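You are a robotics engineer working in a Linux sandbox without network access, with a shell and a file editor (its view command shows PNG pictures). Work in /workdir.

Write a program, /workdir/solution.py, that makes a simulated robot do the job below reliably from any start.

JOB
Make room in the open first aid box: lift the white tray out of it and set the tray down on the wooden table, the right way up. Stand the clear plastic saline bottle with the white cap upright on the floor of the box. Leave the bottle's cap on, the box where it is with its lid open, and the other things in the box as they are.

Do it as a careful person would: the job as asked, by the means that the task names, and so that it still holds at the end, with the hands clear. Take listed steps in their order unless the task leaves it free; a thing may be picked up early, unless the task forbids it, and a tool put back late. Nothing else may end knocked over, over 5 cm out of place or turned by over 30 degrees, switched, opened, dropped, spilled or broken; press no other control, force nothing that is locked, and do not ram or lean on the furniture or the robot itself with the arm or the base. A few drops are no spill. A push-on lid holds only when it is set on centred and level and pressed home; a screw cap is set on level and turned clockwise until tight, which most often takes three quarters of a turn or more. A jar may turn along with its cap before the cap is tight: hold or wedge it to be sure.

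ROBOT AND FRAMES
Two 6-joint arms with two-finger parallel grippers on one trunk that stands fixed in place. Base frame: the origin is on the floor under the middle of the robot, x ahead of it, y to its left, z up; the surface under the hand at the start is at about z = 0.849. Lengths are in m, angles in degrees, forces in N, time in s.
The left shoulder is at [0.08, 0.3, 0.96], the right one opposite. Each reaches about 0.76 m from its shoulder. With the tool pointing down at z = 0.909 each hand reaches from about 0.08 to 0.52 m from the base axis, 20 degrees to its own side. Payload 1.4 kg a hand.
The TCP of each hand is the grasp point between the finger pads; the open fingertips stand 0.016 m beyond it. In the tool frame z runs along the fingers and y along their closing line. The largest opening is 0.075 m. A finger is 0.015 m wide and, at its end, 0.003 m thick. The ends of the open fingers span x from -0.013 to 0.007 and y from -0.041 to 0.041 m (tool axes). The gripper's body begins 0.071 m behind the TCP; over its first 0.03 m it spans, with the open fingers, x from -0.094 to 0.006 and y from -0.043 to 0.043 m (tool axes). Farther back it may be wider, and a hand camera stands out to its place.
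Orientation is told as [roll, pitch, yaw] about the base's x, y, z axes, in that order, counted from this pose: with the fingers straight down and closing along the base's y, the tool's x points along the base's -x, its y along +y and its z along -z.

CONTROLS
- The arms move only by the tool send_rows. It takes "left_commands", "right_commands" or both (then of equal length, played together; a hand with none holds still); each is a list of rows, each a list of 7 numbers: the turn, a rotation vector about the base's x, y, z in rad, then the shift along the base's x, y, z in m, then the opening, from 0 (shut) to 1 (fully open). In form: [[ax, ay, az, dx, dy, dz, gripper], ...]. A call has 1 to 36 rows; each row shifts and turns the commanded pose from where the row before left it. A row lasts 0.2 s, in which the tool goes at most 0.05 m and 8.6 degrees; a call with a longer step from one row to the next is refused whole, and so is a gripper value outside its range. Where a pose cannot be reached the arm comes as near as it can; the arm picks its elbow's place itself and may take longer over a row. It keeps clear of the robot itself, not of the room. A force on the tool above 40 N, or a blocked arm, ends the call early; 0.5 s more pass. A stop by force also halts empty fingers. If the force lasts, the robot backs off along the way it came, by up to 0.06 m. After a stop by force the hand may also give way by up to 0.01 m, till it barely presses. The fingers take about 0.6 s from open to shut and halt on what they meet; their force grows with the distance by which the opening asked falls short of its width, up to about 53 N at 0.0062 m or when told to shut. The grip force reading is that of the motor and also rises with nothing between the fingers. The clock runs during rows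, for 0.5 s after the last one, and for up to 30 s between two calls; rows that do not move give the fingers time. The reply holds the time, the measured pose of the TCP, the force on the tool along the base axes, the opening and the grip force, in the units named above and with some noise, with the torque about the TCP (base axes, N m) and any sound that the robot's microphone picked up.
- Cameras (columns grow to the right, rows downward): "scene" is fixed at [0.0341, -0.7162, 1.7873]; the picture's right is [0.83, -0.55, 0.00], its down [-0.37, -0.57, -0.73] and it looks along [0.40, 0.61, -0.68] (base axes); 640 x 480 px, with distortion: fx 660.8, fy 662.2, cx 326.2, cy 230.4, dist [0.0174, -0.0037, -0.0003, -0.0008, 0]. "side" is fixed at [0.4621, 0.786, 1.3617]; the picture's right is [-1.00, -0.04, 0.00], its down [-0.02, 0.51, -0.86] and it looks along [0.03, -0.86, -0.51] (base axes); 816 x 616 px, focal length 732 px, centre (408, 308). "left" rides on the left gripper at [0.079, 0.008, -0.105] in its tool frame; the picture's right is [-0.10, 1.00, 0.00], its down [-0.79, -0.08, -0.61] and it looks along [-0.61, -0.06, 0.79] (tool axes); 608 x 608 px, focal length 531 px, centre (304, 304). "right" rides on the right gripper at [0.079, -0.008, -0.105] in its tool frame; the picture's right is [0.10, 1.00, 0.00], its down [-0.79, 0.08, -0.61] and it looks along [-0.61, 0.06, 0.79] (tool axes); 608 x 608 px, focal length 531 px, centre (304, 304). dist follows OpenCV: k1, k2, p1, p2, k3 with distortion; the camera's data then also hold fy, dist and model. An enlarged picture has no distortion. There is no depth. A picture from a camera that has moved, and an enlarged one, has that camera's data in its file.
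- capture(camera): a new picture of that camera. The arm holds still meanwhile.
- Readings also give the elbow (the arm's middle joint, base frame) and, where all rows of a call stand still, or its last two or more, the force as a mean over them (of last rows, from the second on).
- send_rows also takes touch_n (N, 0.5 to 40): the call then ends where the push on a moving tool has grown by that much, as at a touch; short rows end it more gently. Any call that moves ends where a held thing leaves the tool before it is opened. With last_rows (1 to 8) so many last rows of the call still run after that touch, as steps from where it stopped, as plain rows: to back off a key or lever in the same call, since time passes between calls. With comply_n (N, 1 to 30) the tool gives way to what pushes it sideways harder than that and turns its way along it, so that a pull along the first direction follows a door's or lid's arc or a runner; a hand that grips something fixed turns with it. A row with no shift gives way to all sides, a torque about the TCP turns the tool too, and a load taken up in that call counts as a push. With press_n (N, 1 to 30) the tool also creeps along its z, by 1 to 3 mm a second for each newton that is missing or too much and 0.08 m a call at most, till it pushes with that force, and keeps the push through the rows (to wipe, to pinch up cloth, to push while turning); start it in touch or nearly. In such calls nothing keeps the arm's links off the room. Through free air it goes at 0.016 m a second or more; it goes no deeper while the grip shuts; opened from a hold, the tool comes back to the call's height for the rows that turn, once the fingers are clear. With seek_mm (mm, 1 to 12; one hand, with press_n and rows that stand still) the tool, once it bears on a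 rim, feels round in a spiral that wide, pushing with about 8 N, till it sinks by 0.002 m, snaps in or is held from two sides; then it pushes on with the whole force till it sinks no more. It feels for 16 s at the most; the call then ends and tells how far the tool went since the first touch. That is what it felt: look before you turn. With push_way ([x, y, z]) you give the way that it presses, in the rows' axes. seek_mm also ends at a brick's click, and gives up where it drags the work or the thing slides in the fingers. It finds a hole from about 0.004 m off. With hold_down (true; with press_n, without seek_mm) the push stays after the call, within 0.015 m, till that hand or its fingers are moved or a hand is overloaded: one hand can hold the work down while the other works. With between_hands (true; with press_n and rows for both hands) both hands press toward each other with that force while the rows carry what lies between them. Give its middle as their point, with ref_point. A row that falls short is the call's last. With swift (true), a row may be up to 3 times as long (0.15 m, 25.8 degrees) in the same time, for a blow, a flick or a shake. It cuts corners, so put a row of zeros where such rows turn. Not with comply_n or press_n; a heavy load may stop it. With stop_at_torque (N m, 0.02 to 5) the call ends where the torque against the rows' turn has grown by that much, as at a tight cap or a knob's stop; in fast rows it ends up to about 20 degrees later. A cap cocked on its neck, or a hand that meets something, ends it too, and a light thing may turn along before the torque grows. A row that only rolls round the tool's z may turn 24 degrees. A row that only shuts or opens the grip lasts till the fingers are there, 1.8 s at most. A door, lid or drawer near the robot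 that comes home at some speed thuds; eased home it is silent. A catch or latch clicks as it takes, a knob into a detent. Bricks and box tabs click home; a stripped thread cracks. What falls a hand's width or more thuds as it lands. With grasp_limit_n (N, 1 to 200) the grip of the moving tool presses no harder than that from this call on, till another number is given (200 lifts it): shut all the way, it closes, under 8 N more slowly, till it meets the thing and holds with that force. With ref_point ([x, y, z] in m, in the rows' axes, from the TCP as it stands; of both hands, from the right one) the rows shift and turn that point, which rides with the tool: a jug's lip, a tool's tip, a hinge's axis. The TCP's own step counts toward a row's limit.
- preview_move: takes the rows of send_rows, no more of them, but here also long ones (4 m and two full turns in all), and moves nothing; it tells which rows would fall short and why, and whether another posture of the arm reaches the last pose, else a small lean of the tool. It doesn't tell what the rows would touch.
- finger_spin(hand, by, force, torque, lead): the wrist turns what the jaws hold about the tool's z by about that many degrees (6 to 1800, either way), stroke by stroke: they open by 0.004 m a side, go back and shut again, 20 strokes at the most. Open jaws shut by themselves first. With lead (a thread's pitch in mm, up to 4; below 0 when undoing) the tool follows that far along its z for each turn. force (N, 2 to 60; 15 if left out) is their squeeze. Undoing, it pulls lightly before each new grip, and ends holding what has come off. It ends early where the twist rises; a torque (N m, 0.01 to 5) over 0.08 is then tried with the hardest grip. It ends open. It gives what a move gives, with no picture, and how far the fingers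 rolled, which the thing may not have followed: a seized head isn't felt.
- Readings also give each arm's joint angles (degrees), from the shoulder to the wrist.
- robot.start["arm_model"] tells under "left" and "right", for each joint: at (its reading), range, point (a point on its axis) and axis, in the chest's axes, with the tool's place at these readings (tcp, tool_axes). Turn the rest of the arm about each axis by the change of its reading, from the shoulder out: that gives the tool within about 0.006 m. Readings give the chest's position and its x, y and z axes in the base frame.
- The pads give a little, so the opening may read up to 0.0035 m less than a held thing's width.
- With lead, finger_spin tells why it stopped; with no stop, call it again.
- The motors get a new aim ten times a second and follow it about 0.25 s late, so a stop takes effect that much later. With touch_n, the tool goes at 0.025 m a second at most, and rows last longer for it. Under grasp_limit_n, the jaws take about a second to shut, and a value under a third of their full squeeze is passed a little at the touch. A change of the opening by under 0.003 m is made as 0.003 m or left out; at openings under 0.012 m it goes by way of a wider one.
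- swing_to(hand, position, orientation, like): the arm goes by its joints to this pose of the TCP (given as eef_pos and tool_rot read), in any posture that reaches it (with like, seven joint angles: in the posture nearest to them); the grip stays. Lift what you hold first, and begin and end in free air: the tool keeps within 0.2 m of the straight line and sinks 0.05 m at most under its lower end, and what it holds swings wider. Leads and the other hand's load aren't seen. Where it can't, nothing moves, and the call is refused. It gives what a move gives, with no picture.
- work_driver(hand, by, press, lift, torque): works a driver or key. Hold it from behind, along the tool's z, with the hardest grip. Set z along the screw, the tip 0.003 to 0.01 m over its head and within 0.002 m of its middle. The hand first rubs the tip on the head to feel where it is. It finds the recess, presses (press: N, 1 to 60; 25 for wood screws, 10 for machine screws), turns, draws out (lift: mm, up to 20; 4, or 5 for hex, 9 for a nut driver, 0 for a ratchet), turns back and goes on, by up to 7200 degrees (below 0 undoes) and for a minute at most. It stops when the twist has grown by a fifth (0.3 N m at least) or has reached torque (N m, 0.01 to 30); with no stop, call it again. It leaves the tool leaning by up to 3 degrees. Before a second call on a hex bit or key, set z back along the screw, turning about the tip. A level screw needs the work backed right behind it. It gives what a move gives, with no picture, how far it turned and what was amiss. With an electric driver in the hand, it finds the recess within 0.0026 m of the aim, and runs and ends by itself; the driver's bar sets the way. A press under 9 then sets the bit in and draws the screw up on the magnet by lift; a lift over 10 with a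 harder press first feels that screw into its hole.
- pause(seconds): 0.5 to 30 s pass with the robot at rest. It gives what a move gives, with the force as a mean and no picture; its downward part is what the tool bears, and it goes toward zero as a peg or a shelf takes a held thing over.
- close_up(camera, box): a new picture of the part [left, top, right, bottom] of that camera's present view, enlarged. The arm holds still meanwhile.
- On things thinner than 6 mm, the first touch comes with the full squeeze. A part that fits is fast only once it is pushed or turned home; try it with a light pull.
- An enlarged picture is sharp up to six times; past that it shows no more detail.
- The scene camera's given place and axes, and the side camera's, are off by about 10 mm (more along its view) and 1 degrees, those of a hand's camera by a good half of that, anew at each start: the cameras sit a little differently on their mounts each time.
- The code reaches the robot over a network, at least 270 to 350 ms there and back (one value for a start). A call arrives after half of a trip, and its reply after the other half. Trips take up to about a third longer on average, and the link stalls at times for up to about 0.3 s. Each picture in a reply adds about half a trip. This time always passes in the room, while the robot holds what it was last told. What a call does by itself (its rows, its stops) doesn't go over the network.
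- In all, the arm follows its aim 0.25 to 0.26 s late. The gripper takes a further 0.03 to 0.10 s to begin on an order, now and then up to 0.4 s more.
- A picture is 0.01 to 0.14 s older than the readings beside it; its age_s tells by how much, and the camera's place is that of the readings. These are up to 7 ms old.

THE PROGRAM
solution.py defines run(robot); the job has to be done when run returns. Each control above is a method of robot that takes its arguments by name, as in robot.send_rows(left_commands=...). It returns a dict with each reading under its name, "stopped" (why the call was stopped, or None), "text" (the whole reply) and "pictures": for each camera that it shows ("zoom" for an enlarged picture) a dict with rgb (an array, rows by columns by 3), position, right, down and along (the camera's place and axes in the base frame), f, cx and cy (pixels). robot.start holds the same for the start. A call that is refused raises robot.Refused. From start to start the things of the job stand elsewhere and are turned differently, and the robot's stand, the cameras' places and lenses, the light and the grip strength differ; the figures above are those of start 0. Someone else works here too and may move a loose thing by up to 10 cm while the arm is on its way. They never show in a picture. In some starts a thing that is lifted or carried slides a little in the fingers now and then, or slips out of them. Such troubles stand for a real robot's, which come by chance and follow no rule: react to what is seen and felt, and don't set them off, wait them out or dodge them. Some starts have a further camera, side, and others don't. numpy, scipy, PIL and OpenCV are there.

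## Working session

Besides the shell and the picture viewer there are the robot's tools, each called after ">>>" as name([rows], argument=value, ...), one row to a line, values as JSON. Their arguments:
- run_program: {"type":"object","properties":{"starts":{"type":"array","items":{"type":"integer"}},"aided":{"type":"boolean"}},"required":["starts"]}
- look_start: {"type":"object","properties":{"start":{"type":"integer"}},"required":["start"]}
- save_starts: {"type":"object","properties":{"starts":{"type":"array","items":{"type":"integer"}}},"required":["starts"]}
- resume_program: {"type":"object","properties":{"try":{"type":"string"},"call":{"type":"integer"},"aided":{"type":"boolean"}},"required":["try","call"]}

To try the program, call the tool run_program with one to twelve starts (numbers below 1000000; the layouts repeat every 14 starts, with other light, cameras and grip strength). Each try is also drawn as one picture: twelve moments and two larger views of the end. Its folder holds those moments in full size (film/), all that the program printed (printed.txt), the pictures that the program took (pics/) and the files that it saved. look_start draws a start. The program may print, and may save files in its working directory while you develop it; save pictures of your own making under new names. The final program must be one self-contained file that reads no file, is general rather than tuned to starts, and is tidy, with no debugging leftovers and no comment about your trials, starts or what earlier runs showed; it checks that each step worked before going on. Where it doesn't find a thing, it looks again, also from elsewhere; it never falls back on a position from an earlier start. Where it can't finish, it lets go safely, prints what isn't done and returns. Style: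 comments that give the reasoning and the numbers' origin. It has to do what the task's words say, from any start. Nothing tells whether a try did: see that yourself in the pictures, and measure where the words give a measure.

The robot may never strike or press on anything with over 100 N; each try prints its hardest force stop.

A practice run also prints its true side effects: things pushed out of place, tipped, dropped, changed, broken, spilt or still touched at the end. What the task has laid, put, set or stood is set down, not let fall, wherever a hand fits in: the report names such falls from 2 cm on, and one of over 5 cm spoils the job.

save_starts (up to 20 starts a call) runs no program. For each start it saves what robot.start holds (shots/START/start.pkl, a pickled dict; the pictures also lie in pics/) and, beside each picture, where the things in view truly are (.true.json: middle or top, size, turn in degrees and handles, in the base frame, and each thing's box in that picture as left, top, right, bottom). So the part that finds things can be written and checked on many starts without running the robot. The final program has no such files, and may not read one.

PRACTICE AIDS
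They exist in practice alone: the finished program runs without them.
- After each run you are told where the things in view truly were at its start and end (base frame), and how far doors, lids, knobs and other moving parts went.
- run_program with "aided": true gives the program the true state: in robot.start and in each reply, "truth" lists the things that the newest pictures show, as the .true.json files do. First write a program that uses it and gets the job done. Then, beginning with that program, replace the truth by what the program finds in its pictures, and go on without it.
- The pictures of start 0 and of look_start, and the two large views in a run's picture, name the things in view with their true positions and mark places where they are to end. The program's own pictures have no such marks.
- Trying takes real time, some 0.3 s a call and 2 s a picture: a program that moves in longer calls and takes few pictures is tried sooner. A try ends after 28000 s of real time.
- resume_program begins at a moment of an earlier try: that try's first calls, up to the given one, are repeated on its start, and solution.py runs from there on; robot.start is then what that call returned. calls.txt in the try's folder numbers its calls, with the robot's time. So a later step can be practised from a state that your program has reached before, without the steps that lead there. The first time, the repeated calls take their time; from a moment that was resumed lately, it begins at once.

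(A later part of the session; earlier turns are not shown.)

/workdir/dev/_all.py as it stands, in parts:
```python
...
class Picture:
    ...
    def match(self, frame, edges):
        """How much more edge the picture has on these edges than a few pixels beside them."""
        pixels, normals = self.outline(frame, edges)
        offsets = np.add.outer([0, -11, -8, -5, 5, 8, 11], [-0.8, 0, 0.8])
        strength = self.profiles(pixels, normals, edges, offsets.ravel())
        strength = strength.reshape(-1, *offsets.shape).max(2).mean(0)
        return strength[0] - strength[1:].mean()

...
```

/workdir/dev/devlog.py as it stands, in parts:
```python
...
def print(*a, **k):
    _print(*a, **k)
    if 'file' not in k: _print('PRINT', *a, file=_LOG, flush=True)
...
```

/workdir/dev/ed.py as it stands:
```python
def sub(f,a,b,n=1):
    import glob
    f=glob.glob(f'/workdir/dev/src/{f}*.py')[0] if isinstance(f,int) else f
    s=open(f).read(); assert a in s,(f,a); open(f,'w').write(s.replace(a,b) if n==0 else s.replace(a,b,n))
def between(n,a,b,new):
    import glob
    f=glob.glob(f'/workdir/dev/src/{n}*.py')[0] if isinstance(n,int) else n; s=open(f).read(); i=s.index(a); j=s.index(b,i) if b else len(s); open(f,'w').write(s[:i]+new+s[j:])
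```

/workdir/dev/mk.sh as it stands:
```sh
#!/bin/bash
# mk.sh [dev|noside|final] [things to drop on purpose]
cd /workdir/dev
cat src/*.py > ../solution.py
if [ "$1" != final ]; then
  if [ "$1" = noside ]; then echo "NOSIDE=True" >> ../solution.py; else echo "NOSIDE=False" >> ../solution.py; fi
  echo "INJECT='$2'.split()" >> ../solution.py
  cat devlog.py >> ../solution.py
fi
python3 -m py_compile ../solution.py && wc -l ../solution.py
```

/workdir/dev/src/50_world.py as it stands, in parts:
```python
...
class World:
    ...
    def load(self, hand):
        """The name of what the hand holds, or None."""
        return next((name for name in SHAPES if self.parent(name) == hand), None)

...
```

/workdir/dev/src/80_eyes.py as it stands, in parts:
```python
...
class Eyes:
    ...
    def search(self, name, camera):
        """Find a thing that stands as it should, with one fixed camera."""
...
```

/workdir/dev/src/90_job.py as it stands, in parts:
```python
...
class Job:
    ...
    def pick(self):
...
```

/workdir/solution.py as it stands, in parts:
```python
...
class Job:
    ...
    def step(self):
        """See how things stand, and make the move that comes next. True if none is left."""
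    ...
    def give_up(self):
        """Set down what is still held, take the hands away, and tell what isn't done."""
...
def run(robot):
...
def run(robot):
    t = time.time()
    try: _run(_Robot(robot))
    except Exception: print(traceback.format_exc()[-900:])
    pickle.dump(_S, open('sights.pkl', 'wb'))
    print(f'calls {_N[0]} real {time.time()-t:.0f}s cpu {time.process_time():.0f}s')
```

View /workdir/runs/018_start56/film.png

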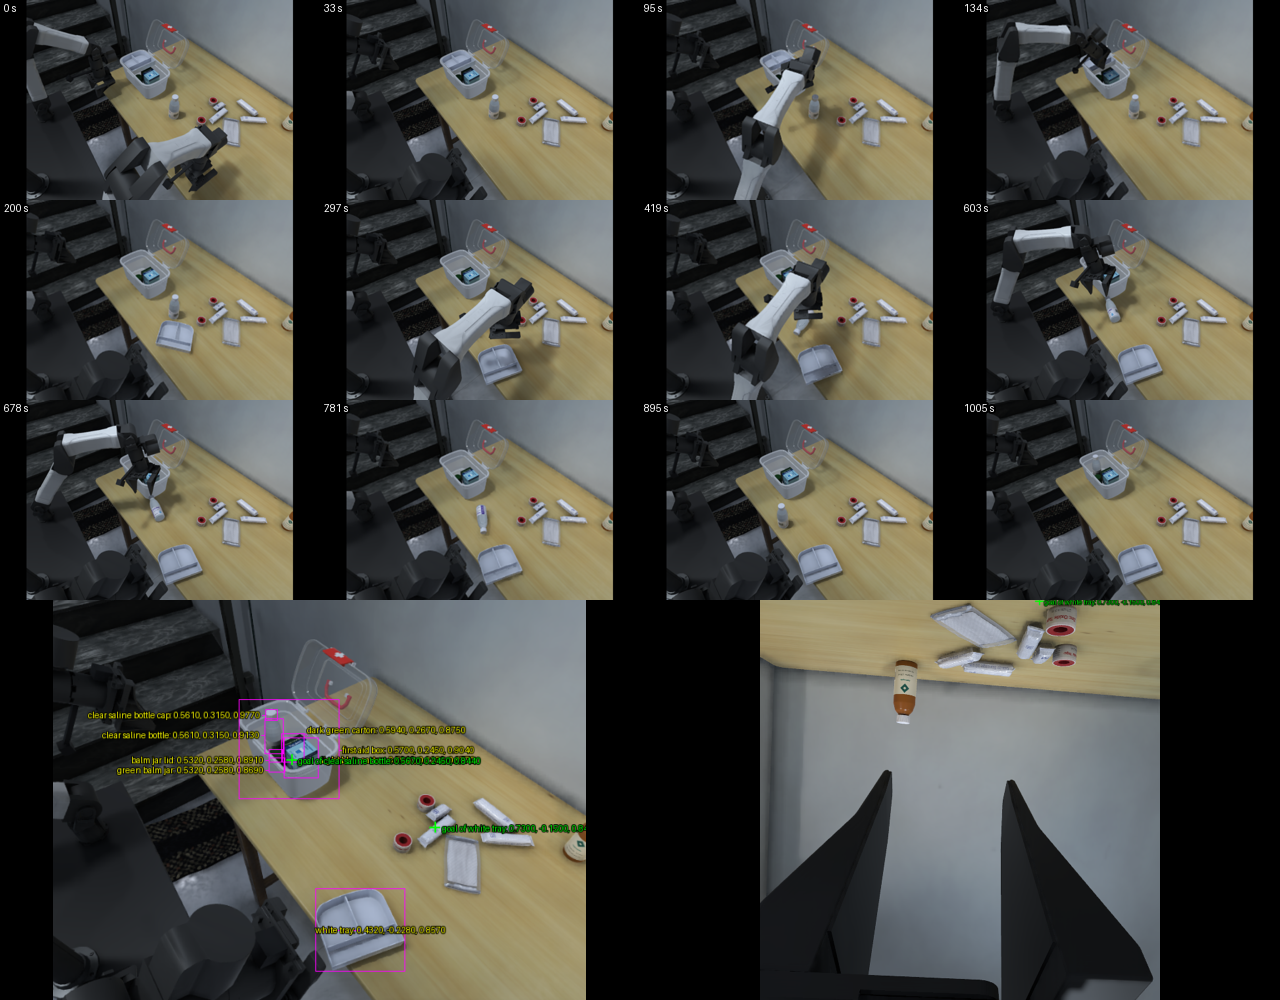

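```bash
cd /workdir; export OMP_NUM_THREADS=1; grep -E "PRINT|PLAN|STOP|fingers<|adopt \[" runs/018_start56/log.txt | sed 's/errors.*//; s/; the commanded pose is now the measured one/ /' | cut -c1-190; python3 - <<'EOF'
import pickle,glob,numpy as np
last={}
for f in sorted(glob.glob('/workdir/runs/018_start56/c*.pkl')):
    name,kw,r=pickle.load(open(f,'rb'))
    for t in r.get('truth') or []:
        if t['name'] in('first aid box','clear saline bottle','white tray') and 'centre' in t:
            v=np.r_[t['centre'],t.get('tilt',0)/3000]
            if t['name'] not in last or np.abs(v-last[t['name']]).max()>(0.0015 if t['name']!='clear saline bottle' else 0.02): print(f[-8:-4],t['name'],t['centre'],t.get('yaw'),t.get('tilt')); last[t['name']]=v
EOF
```

```text
   adopt ['scene'] box True [0.46, 0.46, 0.45, 0.45, 0.23, 0.17] 1.8s ('table', array([563.3, 245.6, 844.9]), 0)
   adopt ['scene'] tray True [0.45, 0.45, 0.45, 0.42, 0.41, 0.39] 4.4s ('box', array([563.2, 309.7, 937.8]), 1)
   adopt ['scene'] bottle True [0.54, 0.54, 0.18, 0.18, 0.17, 0.14] 1.5s ('table', array([560.3, -26.4, 845.7]), 0)
PLAN tray places=1062 ('left', 36, array([-12. , -62.4,  23.5]), 'table', array([ 485., -125.,    0.]), -50, 0.06) 0.7s 
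[38] send_rows fingers<pick<_pick left n=4 t=113.8 F=[0.3, 0.2, -0.2] gap=0.0278 gf=0.1 
[49] send_rows fingers<pick<_pick left n=4 t=134.1 F=[-1.0, -0.6, 2.3] gap=0.0025 gf=20.6 
[74] send_rows fingers<settle<put_down<step left n=4 t=176.0 F=[-1.3, 1.8, 0.4] gap=0.0024 gf=6.7 
[76] send_rows fingers<settle<put_down<step left n=4 t=179.3 F=[3.8, -5.9, 3.0] gap=0.0021 gf=19.6 
[80] send_rows fingers<let_go<put_down<step left n=4 t=184.4 F=[2.3, -3.8, 0.4] gap=0.0201 gf=0.0 
[93] send_rows fingers<view_with<view<survey_floor left n=4 t=214.2 F=[-1.4, -0.3, -1.4] gap=0.0745 gf=0.1 
PLAN bottle places=10 ('left', 50, array([ -0. ,   0. , 130.3]), 'box', array([-4., 72.,  3.]), 0, 0.145) 0.2s 
PLAN bottle places=1 ('left', 50, array([ -0. ,   0. , 130.3]), 'box', array([-4., 72.,  3.]), 0, 0.145) 0.2s 
PRINT injected wrong belief [-0.5 23.5  0. ]
[98] send_rows fingers<pick<_pick left n=4 t=228.4 F=[-0.6, 1.4, -0.6] gap=0.0516 gf=0.2 
[121] send_rows fingers<pick<_pick left n=4 t=267.0 F=[3.0, -1.3, 2.3] gap=0.0273 gf=18.5 
[126] send_rows travel left n=32 t=276.6 F=[6.6, -3.6, 4.9] gap=0.0 gf=0.1 STOP stopped in row 8 (left hand): the held thing left the tool 
PRINT Trouble: stopped in row 8 (left hand): the held thing left the tool .
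[127] send_rows fingers<let_go<get_clear<step left n=4 t=278.8 F=[0.0, -0.2, -0.2] gap=0.018 gf=0.0 
   adopt ['scene'] tray False [0.11, 0.11, 0.09, 0.05, 0.05, 0.04] 2.8s False
   adopt ['scene'] tray False [0.22, 0.21, 0.15, 0.11, 0.1, 0.05] 0.7s False
   adopt ['side'] tray False [0.14, 0.14, 0.11, 0.1, 0.09, 0.09] 2.7s False
   adopt ['side'] tray False [0.19, 0.11] 0.2s False
   adopt ['right', 'scene', 'side'] tray True [0.45, 0.45, 0.37, 0.35, 0.18, 0.16] 3.7s ('table', array([ 422.7, -232. ,  842.4]), 0)
   adopt ['right', 'scene', 'side'] bottle True [0.56, 0.53, 0.53, 0.48, 0.48, 0.44] 4.0s ('table', array([547.7, -13.8, 866.4]), 90)
PLAN bottle places=551 ('right', -60, array([ -0. ,  -0. , 136.8]), 'table', array([415.,  10.,   0.]), 0, 0.06) 1.3s 
[153] send_rows fingers<pick<_pick right n=4 t=358.8 F=[-4.0, -2.7, -2.8] gap=0.04 gf=0.0 
[163] send_rows fingers<pick<_pick right n=4 t=377.6 F=[0.8, -0.3, 0.5] gap=0.0281 gf=6.6 
[164] send_rows pick right n=23 t=381.2 F=[-1.0, -0.6, -0.4] gap=0.0 gf=0.0 STOP stopped in row 8 (right hand): the held thing left the tool 
PRINT Trouble: stopped in row 8 (right hand): the held thing left the tool .
[165] send_rows fingers<let_go<get_clear<step right n=4 t=383.0 F=[0.8, 0.0, -0.8] gap=0.018 gf=0.0 
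[173] send_rows fingers<view_with<view<search_closely right n=4 t=401.9 F=[-2.1, -1.5, -1.1] gap=0.0745 gf=0.1 
   adopt ['right', 'scene', 'side'] bottle True [0.56, 0.56, 0.54, 0.51, 0.51, 0.49] 6.9s ('table', array([546.9, -10.5, 867.3]), 90)
PLAN bottle places=546 ('right', -60, array([  0. ,  -0. , 136.8]), 'table', array([415.,  10.,   0.]), 0, 0.06) 1.3s 
[181] send_rows fingers<pick<_pick right n=4 t=426.4 F=[-0.3, -1.0, -0.6] gap=0.0405 gf=0.1 
[188] send_rows fingers<pick<_pick right n=4 t=440.4 F=[0.1, 0.3, 1.5] gap=0.0276 gf=9.3 
[190] send_rows fingers<pick<_pick right n=4 t=447.5 F=[0.1, -1.0, -3.6] gap=0.0274 gf=19.5 
   adopt ['right', 'scene', 'side'] bottle True [0.6, 0.6, 0.59, 0.58, 0.56, 0.56] 7.8s ('right', array([456.5, -59.3, 845.6]), 9)
[194] send_rows travel right n=10 t=460.6 F=[1.3, -0.1, 0.7] gap=0.0076 gf=0.4 STOP stopped in row 4 (right hand): the held thing left the tool 
PRINT Trouble: stopped in row 4 (right hand): the held thing left the tool .
[195] send_rows fingers<let_go<get_clear<step right n=4 t=462.4 F=[0.5, 0.1, 0.1] gap=0.026 gf=0.0 
[202] send_rows fingers<view_with<view<search_closely right n=4 t=477.9 F=[-0.1, -0.2, -0.6] gap=0.0744 gf=0.1 
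   adopt ['right', 'scene', 'side'] bottle True [0.57, 0.57, 0.57, 0.53, 0.53, 0.5] 5.8s ('table', array([448. , -65.1, 842.9]), 0)
[212] send_rows fingers<view_with<view<survey_floor left n=4 t=509.8 F=[-1.7, 0.4, -0.6] gap=0.0745 gf=0.0 
PLAN bottle places=10 ('left', 45, array([  0.,   0., 131.]), 'box', array([-4., 72.,  3.]), 0, 0.145) 0.3s 
[218] send_rows fingers<pick<_pick left n=4 t=532.9 F=[0.0, -1.7, -0.9] gap=0.0514 gf=0.0 
[227] send_rows fingers<pick<_pick left n=4 t=550.6 F=[0.8, -0.1, 0.4] gap=0.0274 gf=18.1 
[232] send_rows travel left n=35 t=560.4 F=[-3.0, 2.7, -2.6] gap=0.0037 gf=0.1 STOP stopped in row 8 (left hand): the held thing left the tool heard: thud
PRINT Trouble: stopped in row 8 (left hand): the held thing left the tool .
[233] send_rows fingers<let_go<get_clear<step left n=4 t=562.3 F=[-4.3, 2.1, -3.7] gap=0.0221 gf=0.0 
   adopt ['right', 'scene', 'side'] bottle True [0.52, 0.52, 0.51, 0.5, 0.49, 0.47] 6.0s ('table', array([460.5, -16.6, 867.1]), 90)
[245] send_rows fingers<view_with<view<inspect left n=4 t=602.0 F=[1.2, -0.6, 0.1] gap=0.075 gf=0.1 
PLAN bottle places=552 ('left', -100, array([-6.1, -6.4, 58.4]), 'table', array([531.3,   0.4,  24.5]), 30, 0.06) 6.8s 
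[249] send_rows fingers<pick<_pick left n=4 t=613.0 F=[-0.4, -0.1, 0.0] gap=0.06 gf=0.0 
PRINT Trouble: the bottle is not where it was.
[266] send_rows fingers<view_with<view<search_closely left n=4 t=654.3 F=[0.6, 0.1, -1.0] gap=0.075 gf=0.2 
   adopt ['left', 'scene', 'side'] bottle True [0.52, 0.52, 0.52, 0.51, 0.51, 0.51] 9.8s ('table', array([481.2, -21.4, 866.9]), 90)
PLAN bottle places=550 ('left', -100, array([-6.1, -6.4, 58.4]), 'table', array([531.3,   0.4,  24.5]), 30, 0.06) 4.5s 
[274] send_rows fingers<pick<_pick left n=4 t=685.0 F=[0.5, 0.6, 1.6] gap=0.06 gf=0.0 
[286] send_rows fingers<pick<_pick left n=4 t=709.0 F=[0.2, -0.9, 1.7] gap=0.0451 gf=19.8 
[319] send_rows fingers<let_go<put_down<step left n=4 t=767.6 F=[2.3, -2.1, 1.2] gap=0.0631 gf=0.1 
   adopt ['right', 'scene', 'side'] bottle True [0.54, 0.54, 0.52, 0.52, 0.51, 0.51] 5.9s ('table', array([523.1,  31.1, 865.7]), 90)
PLAN bottle places=553 ('right', -60, array([  0. ,  -0. , 136.8]), 'table', array([410.,  15.,   0.]), 0, 0.06) 1.3s 
[334] send_rows fingers<pick<_pick right n=4 t=809.8 F=[-4.2, -2.6, -1.0] gap=0.0394 gf=0.0 
[347] send_rows fingers<pick<_pick right n=4 t=833.3 F=[0.9, 0.7, -0.3] gap=0.0282 gf=3.9 
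[349] send_rows fingers<pick<_pick right n=4 t=840.7 F=[0.2, 0.9, -3.3] gap=0.0274 gf=18.5 
   adopt ['right', 'scene', 'side'] bottle True [0.56, 0.56, 0.56, 0.56, 0.56, 0.56] 5.8s ('right', array([472.4, -48.6, 848.6]), 16)
[368] send_rows fingers<settle<put_down<step right n=4 t=871.5 F=[1.5, 1.8, 2.9] gap=0.0278 gf=7.3 
[370] send_rows fingers<settle<put_down<step right n=4 t=876.2 F=[-3.0, -3.1, 0.1] gap=0.0274 gf=19.3 
[374] send_rows fingers<let_go<put_down<step right n=4 t=881.8 F=[-2.9, -3.5, 0.4] gap=0.0454 gf=0.0 
[386] send_rows fingers<view_with<view<survey_floor left n=4 t=905.2 F=[-0.6, 0.7, -0.7] gap=0.075 gf=0.1 
PLAN bottle places=10 ('left', 45, array([  0.,   0., 131.]), 'box', array([-4., 72.,  3.]), 0, 0.145) 0.4s 
[391] send_rows fingers<pick<_pick left n=4 t=920.4 F=[-0.6, 2.4, 0.1] gap=0.052 gf=0.0 
[400] send_rows fingers<pick<_pick left n=4 t=937.5 F=[0.1, 0.0, 1.2] gap=0.0279 gf=19.6 
   adopt ['left', 'scene', 'side'] bottle False [0.59, 0.59, 0.59, 0.59, 0.59, 0.59] 2.0s False
[436] send_rows fingers<let_go<put_down<step left n=4 t=993.3 F=[0.3, -0.3, 0.1] gap=0.0456 gf=0.2 
PRINT Done: the tray is on the table and the bottle stands in the box.
PRINT calls 445 real 1229s cpu 255s
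c000 white tray [0.567, 0.308, 0.949] -87.0 0
c000 clear saline bottle [0.564, -0.026, 0.91] -137.0 0
c000 first aid box [0.573, 0.243, 0.904] -87.0 0
c050 white tray [0.569, 0.301, 1.004] -87.0 4
c054 white tray [0.491, -0.118, 0.897] -140.0 5
c065 white tray [0.49, -0.118, 0.913] -140.0 1
c066 white tray [0.491, -0.119, 0.869] -139.0 1
c067 white tray [0.49, -0.117, 0.859] -139.0 2
c071 white tray [0.492, -0.122, 0.874] -139.0 5
c072 white tray [0.492, -0.121, 0.87] -139.0 5
c073 white tray [0.497, -0.126, 0.86] -139.0 3
c075 white tray [0.498, -0.126, 0.857] -139.0 0
c122 clear saline bottle [0.565, -0.026, 0.972] -137.0 0
c126 white tray [0.432, -0.228, 0.857] -106.0 0
c126 clear saline bottle [0.493, -0.042, 0.866] -63.0 90
c189 clear saline bottle [0.455, -0.061, 0.913] -73.0 10
c228 clear saline bottle [0.457, -0.062, 0.98] -74.0 1
c232 clear saline bottle [0.488, 0.055, 0.866] -16.0 90
c259 clear saline bottle [0.509, 0.049, 0.866] -16.0 90
c287 clear saline bottle [0.516, 0.044, 0.921] -16.0 91
c291 clear saline bottle [0.481, 0.024, 0.973] 51.0 124
c291 first aid box [0.57, 0.245, 0.904] -89.0 0
c292 clear saline bottle [0.506, -0.028, 0.922] 149.0 92
c304 clear saline bottle [0.503, -0.03, 0.883] 149.0 91
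c348 clear saline bottle [0.472, -0.063, 0.916] -167.0 17
c353 clear saline bottle [0.405, 0.005, 0.974] 176.0 13
c363 clear saline bottle [0.407, 0.006, 0.924] 176.0 13
c401 clear saline bottle [0.414, 0.014, 0.967] 176.0 1
c405 clear saline bottle [0.561, 0.315, 1.068] -142.0 1
c415 clear saline bottle [0.558, 0.317, 1.0] -142.0 1
c419 clear saline bottle [0.56, 0.318, 0.955] -142.0 0
c423 clear saline bottle [0.56, 0.318, 0.93] -142.0 0
```

```bash
cd /workdir; export OMP_NUM_THREADS=1; cat > dev/t19.py <<'EOF'
import re,glob,numpy as np
for f in sorted(glob.glob('/workdir/runs/0*/log.txt')):
    if int(f.split('/')[3][:3])<9: continue
    out=[]; cur=None
    def close(how):
        global cur
        if cur is None: return
        name,L=cur; cur=None
        if not L: out.append(f'{name[0]}:{how or "-"}'); return
        L=np.array(L); z0={'tray':23.5,'bottle':130}[name]
        dz=L[:,2].max()-z0; step=np.abs(np.diff(L[:,2])).max() if len(L)>1 else 0
        out.append(f'{name[0]}:{dz:+.0f}/{np.ptp(L[:,3]):.0f}{how}')
    name=None
    for l in open(f):
        m=re.match(r'PLAN (\w+)',l)
        if m: name=m[1]
        m=re.search(r'fingers<pick.* gf=([\d.]+)',l)
        if m and float(m[1])>3 and cur is None: cur=(name,[])
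        m=re.search(r'(\w+)@(left|right) (\+\S+|True).*tcp \[([^\]]*)\] lean (-?\d+)',l)
        if m and cur: cur[1].append([*map(float,m[4].split()),int(m[5])])
        if 'STOP' in l and 'left the tool' in l: close('LOST')
        if 'fingers<settle' in l or 'fingers<let_go' in l or 'fingers<put_down' in l: close('')
    print(f.split('/')[3].replace('_start','_'),' '.join(out),end='  | ')
EOF
python3 dev/t19.py | fold -w 200
```

```text
009_10 t:+0/1 b:-2/0  | 009_11 t:+1/0 b:+2/1  | 009_12 t:LOST  | 009_13 t:LOST  | 009_2   | 009_3 t:-2/1 b:-2/1  | 009_4 t:+11/11 b:-2/1  | 009_5 t:-2/0 b:-1/1  | 009_8   | 009_9 t:-2/1 b:-1/0  | 010_
12 t:+6/7 b:LOST b:-0/114  | 010_13 t:+3/1 b:-2/0  | 010_2 t:+6/164  | 010_4 t:+4/6 b:-1/0  | 010_7 t:+4/2 b:LOST  | 010_8 t:+3/2 b:+3/105  | 011_14 t:- t:+2/1 b:-  | 011_15 t:- t:+3/0 b:-  | 011_19 t
:- t:+2/0  | 011_20 t:- t:+8/8 b:LOST b:-  | 011_23 t:- t:-3/0  | 011_25 t:- t:+4/2 b:-  | 012_34 t:+16/15 b:-3/0  | 012_35 t:+12/5 b:-2/0  | 012_36 t:+2/1 b:+1/0  | 012_37   | 012_38 t:-1/0  | 012_39
 t:+13/4 b:+1/1  | 012_40 t:+0/0 b:-2/1  | 012_41 t:+10/1 b:-0/0  | 012_42 t:+1/0 b:+1/1  | 012_43 t:+3/4 b:+0/4  | 012_44 t:+2/6  | 012_45 t:-0/1 b:-2/0  | 013_37 t:+4/2 b:+2/0  | 013_38 t:+3/2 b:-1/
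3  | 013_44 t:+2/3 b:+4/1  | 013_46 b:+2/1 t:+1/1 b:-1/0  | 013_47 t:+5/6 b:+1/0  | 013_48 t:+16/13 b:-2/1  | 013_49 t:+1/4 b:+0/8  | 013_50 t:+2/1 b:-2/4  | 013_51 t:+3/4 b:+1/0  | 013_52 t:+4/3 b:-2
/0  | 013_53 t:+1/2 b:-0/0  | 013_54 t:-1/0 b:-2/1  | 014_12 t:+6/5 b:+0/3  | 014_13 t:+0/1 b:-2/0  | 014_20 t:+14/12 b:-3/2  | 014_7 t:+4/1 b:-4/0  | 015_0 t:- t:+2/34 b:- b:-1/10  | 015_10 t:- t:+3/
1 b:- b:-1/3  | 015_3 t:- t:+9/4 b:- b:+14/5  | 015_4 t:- t:+2/1 b:LOST  | 015_6 t:- t:+14/13 b:- b:-1/1  | 015_8 t:- t:+6/3 b:- b:LOST b:+0/3  | 016_0 t:+2/0 b:+3/3  | 016_3 t:+11/4 b:-1/1  | 016_37 
t:+14/24 b:+2/5  | 016_4 t:+3/6 b:LOST b:-1/0  | 016_46 t:+1/0 b:-0/0  | 016_6 t:+1/4 b:-2/0  | 017_55 t:-1/1 b:+0/1  | 017_56 t:+8/2 b:+1/1  | 017_57 t:+4/4 b:-3/0  | 017_58 t:+7/4 b:+2/1  | 017_59 t
:+2/1 b:+0/1  | 017_60 t:+1/3 b:-2/1  | 017_61 t:+9/4 b:-3/1LOST  | 017_62 t:+12/2 b:-1/1  | 017_63 t:+0/1 b:LOST b:+12/87 b:LOST b:+1/0  | 017_64 t:+6/1 b:-2/0  | 017_65 t:+7/3 b:LOST b:LOST b:LOST b
:+3/57 b:+2/0  | 017_66 t:+5/2 b:+1/0  | 018_55 t:+10/4 b:-0/3  | 018_56 t:+11/5 b:-0/1LOST b:LOST b:+16/69LOST b:+1/0LOST b:-71/4 b:+14/65 b:-3/3  | 018_58 t:+8/1 b:-0/1  | 018_61 t:+6/1 b:LOST b:LOS
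T b:+1/0  | 018_65 t:+13/5 b:+1/0  | 018_66 t:+13/3 b:-3/1  | 
```

```bash
cd /workdir/dev; export OMP_NUM_THREADS=1; cat > t20.py <<'EOF'
# true cap / tray centre in the (read) tool frame while held
import pickle,glob,sys,re,numpy as np
from scipy.spatial.transform import Rotation as R
res={}
for d in sorted(sum((glob.glob(f'/workdir/runs/{p}') for p in sys.argv[1:]),[])):
    held=None; name=None; seqs=[]
    for l in open(d+'/log.txt'):
        m=re.match(r'PLAN (\w+)',l)
        if m: name=m[1]
        m=re.match(r'\[(\d+)\] send_rows (\S+) (left|right) .* gf=([\d.]+)',l)
        if not m: continue
        if m[2].startswith('fingers<pick') and float(m[4])>3 and not held: held=[]; seqs.append((name,held)); held.append(None)
        if held and ('let_go' in m[2] or 'settle' in m[2]): held=None
        if held:
            r=pickle.load(open(f'{d}/c{int(m[1]):03d}.pkl','rb'))[2]; h=m[3]
            want={'tray':'white tray','bottle':'clear saline bottle cap'}[name]
            t=[t for t in r.get('truth') or [] if t['name']==want and 'centre' in t]
            if 'left the tool' in l: held.append('LOST'); held=None; continue
            if t:
                A=R.from_euler('xyz',r[h+'_tool_rot'],degrees=True).as_matrix()@np.diag([-1,1,-1])
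                held.append((int(m[1]),m[2][:3],(A.T@(np.array(t[0]['centre'])-r[h+'_eef_pos'])*1e3),r[h+'_finger_gap']*1e3,float(m[4]),t[0]['tilt']))
    res[d[14:]]=seqs
pickle.dump(res,open('/tmp/slides.pkl','wb'))
EOF
python3 t20.py '01[2346-8]*'; python3 - <<'EOF'
import pickle,numpy as np
res=pickle.load(open('/tmp/slides.pkl','rb'))
for want in ('bottle','tray'):
    print(want)
    o=[]
    for d,seqs in res.items():
        for name,h in seqs:
            if name!=want: continue
            E=[e for e in h if isinstance(e,tuple)]
            if not E: continue
            P=np.array([e[2] for e in E]); j=np.linalg.norm(np.diff(P,axis=0),axis=1)
            o.append(d.replace('_start','_')+' '+','.join(f'{x:.0f}' for x in j[:3])+f' m{j[3:-1].max() if len(j)>4 else 0:.0f} f{min(e[4] for e in E):.0f}'+(' LOST' if h[-1]=='LOST' else ''))
    print(' | '.join(o))
EOF
```

```text
bottle
012_34 1,5,1 m2 f18 | 012_35 1,10,0 m2 f20 | 012_36 1,5,1 m2 f18 | 012_39 1,4,1 m2 f21 | 012_40 1,9,1 m2 f22 | 012_41 1,4,1 m1 f17 | 012_42 0,7,2 m1 f19 | 012_43 1,3,1 m2 f19 | 012_45 1,6,1 m2 f20 | 013_37 2,12,1 m0 f19 | 013_38 3,8,1 m3 f18 | 013_44 1,9,1 m1 f17 | 013_46 0,2,1 m0 f18 | 013_46 1,8,1 m1 f21 | 013_47 1,5,1 m1 f20 | 013_48 2,4,1 m2 f18 | 013_49 2,9,1 m2 f18 | 013_50 1,6,1 m1 f20 | 013_51 2,11,2 m2 f19 | 013_52 1,8,1 m1 f22 | 013_53 1,5,1 m1 f19 | 013_54 2,8,1 m2 f18 | 014_12 1,9,3 m1 f22 | 014_13 1,6,1 m2 f18 | 014_20 2,4,1 m2 f19 | 014_7 1,10,1 m1 f20 | 016_0 1,6,1 m1 f20 | 016_3 1,6,2 m1 f20 | 016_37 1,12,1 m1 f18 | 016_4  m0 f17 LOST | 016_4 1,12,0 m1 f18 | 016_46 1,2,11 m2 f21 | 016_6 2,4,1 m2 f18 | 017_55 2,5,1 m2 f18 | 017_56 1,7,1 m1 f20 | 017_57 1,3,1 m1 f19 | 017_58 0,8,2 m2 f17 | 017_59 2,7,2 m2 f20 | 017_60 1,9,1 m1 f20 | 017_61 1 m0 f20 LOST | 017_62 2,5,1 m2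 f18 | 017_63  m0 f19 LOST | 017_63 10,1,10 m1 f5 | 017_63  m0 f21 LOST | 017_63 1,6,1 m2 f18 | 017_64 2,7,0 m2 f18 | 017_65  m0 f19 LOST | 017_65  m0 f19 LOST | 017_65  m0 f6 LOST | 017_65 6,1,8 m1 f8 | 017_65 1,9,1 m1 f20 | 017_66 2,8,1 m1 f21 | 018_55 1,4,1 m2 f18 | 018_56 1 m0 f18 LOST | 018_56  m0 f7 LOST | 018_56 15,0 m0 f6 LOST | 018_56 1 m0 f18 LOST | 018_56 2,9,12 m3 f19 | 018_56 7,0,7 m1 f4 | 018_56 1,8,2 m2 f19 | 018_58 1,7,0 m1 f17 | 018_61  m0 f21 LOST | 018_61  m0 f21 LOST | 018_61 1,6,2 m1 f21 | 018_65 1,14,1 m1 f19 | 018_66 2,7,1 m2 f21
tray
012_34 2,6,1 m0 f22 | 012_35 1,12,2 m5 f21 | 012_36 2,3,3 m1 f21 | 012_38 1,1,0 m2 f23 | 012_39 8,5,2 m11 f22 | 012_40 1,2,1 m1 f24 | 012_41 3,10,1 m3 f22 | 012_42 1,10,1 m2 f22 | 012_43 1,1,1 m0 f21 | 012_44 2,1,1 m2 f23 | 012_45 3,4,1 m2 f20 | 013_37 2,8,1 m2 f21 | 013_38 2,2,0 m3 f23 | 013_44 3,5,1 m1 f21 | 013_46 1,8,1 m2 f23 | 013_47 2,6,1 m2 f22 | 013_48 2,7,1 m0 f20 | 013_49 4,5,2 m1 f22 | 013_50 2,4,1 m5 f22 | 013_51 3,6,0 m2 f21 | 013_52 3,6,1 m0 f22 | 013_53 3,4,1 m0 f23 | 013_54 2,1,1 m0 f24 | 014_12 4,3,1 m5 f20 | 014_13 3,5,1 m1 f25 | 014_20 6,8,0 m0 f19 | 014_7 2,7,1 m2 f19 | 016_0 2,10,0 m2 f22 | 016_3 2,10,0 m4 f20 | 016_37 2,5,0 m3 f21 | 016_4 2,12,4 m2 f23 | 016_46 3,6,3 m1 f23 | 016_6 2,7,1 m1 f20 | 017_55 2,7,0 m1 f22 | 017_56 3,16,1 m2 f19 | 017_57 1,2,1 m1 f21 | 017_58 2,8,5 m1 f24 | 017_59 2,6,1 m1 f19 | 017_60 4,9,2 m1 f23 | 017_61 5,10,3 m1 f19 | 017_62 1,10,1 m1 f20 | 017_63 1,4,1 m0 f23 | 017_64 2,8,1 m2 f22 | 017_65 1,13,1 m5 f21 | 017_66 2,4,1 m2 f20 | 018_55 3,11,1 m2 f23 | 018_56 4,14,0 m4 f20 | 018_58 7,10,3 m1 f22 | 018_61 8,9,3 m2 f20 | 018_65 3,20,1 m2 f18 | 018_66 5,10,2 m2 f22
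```

```bash
cd /workdir/dev; export OMP_NUM_THREADS=1
python3 - <<'EOF'
from ed import *
between(90,'def run(robot):',None,'''def run(robot):
    job, troubles = Job(robot), Counter()
    for _ in range(20):  # the job takes three steps; the others are for troubles
        try:
            if job.step():
                print("Done: the tray is on the table and the bottle stands in the box.")
                return
            troubles.clear()
        except Trouble as trouble:
            print(f"Trouble: {trouble}.")
            troubles[str(trouble)] += 1
            if troubles[str(trouble)] == 4:  # with no headway between, that is no longer chance
                break
    job.give_up()
''')
EOF
./mk.sh final; cd ..; awk 'length>100' solution.py | wc -l; grep -n -i -E "print\(|open\(|pickle|truth|\btrial|\bruns?\b|\bstarts\b|debug|TODO" solution.py
python3 - <<'EOF'
# unused names
import ast,re,collections
src=open('/workdir/solution.py').read(); t=ast.parse(src)
words=collections.Counter(re.findall(r'\w+',src))
for n in ast.walk(t):
    if isinstance(n,(ast.FunctionDef,ast.ClassDef)) and words[n.name]<2: print('unused def',n.name)
    if isinstance(n,ast.alias) and words[(n.asname or n.name)]<2: print('unused import',n.name)
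    if isinstance(n,ast.Name) and isinstance(n.ctx,ast.Store) and words[n.id]<2: print('unused name',n.id)
    if isinstance(n,ast.Attribute) and isinstance(n.ctx,ast.Store) and words[n.attr]<2: print('unused attr',n.attr)
    if isinstance(n,ast.FunctionDef):
        st={x.id for x in ast.walk(n) if isinstance(x,ast.Name) and isinstance(x.ctx,ast.Store)}|{a.arg for a in n.args.args}
        ld={x.id for x in ast.walk(n) if isinstance(x,ast.Name) and isinstance(x.ctx,ast.Load)}
        if st-ld-{'_','self','cls'}: print('unused local',n.name,st-ld-{'_','self','cls'})
EOF
```

```text
2012 ../solution.py
0
155:    run = np.r_[0, np.cumsum(norm(np.diff(corners, axis=0), axis=1))]
156:    count = int(run[-1] / spacing) + 1
157:    at = (np.arange(count) + 0.5) * run[-1] / count
158:    points, ahead = (np.stack([np.interp(s, run, c) for c in corners.T], 1)
298:        # The outline runs where the line of sight grazes the surface of revolution.
1234:        run = np.r_[0, np.cumsum(np.maximum(norm(steps[:, :3], axis=1) / 3,
1236:        times = np.linspace(0, 1, int(run[-1] / pace) + 3)
1237:        eased = run[-1] * times ** 2 * (3 - 2 * times)
1238:        path = np.stack([np.interp(eased, run, angles) for angles in path.T], 1) - errors
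1370:        """Learn where a hand's camera is from the box. Seen flat, its rings run together."""
1918:            print("The tray has fallen onto the table, and can't be taken up to be set down.")
1994:            print("Not done: the tray has not been seen standing on the table.")
1996:            print("Not done: the bottle has not been seen standing in the box.")
1999:def run(robot):
2004:                print("Done: the tray is on the table and the bottle stands in the box.")
2008:            print(f"Trouble: {trouble}.")
```

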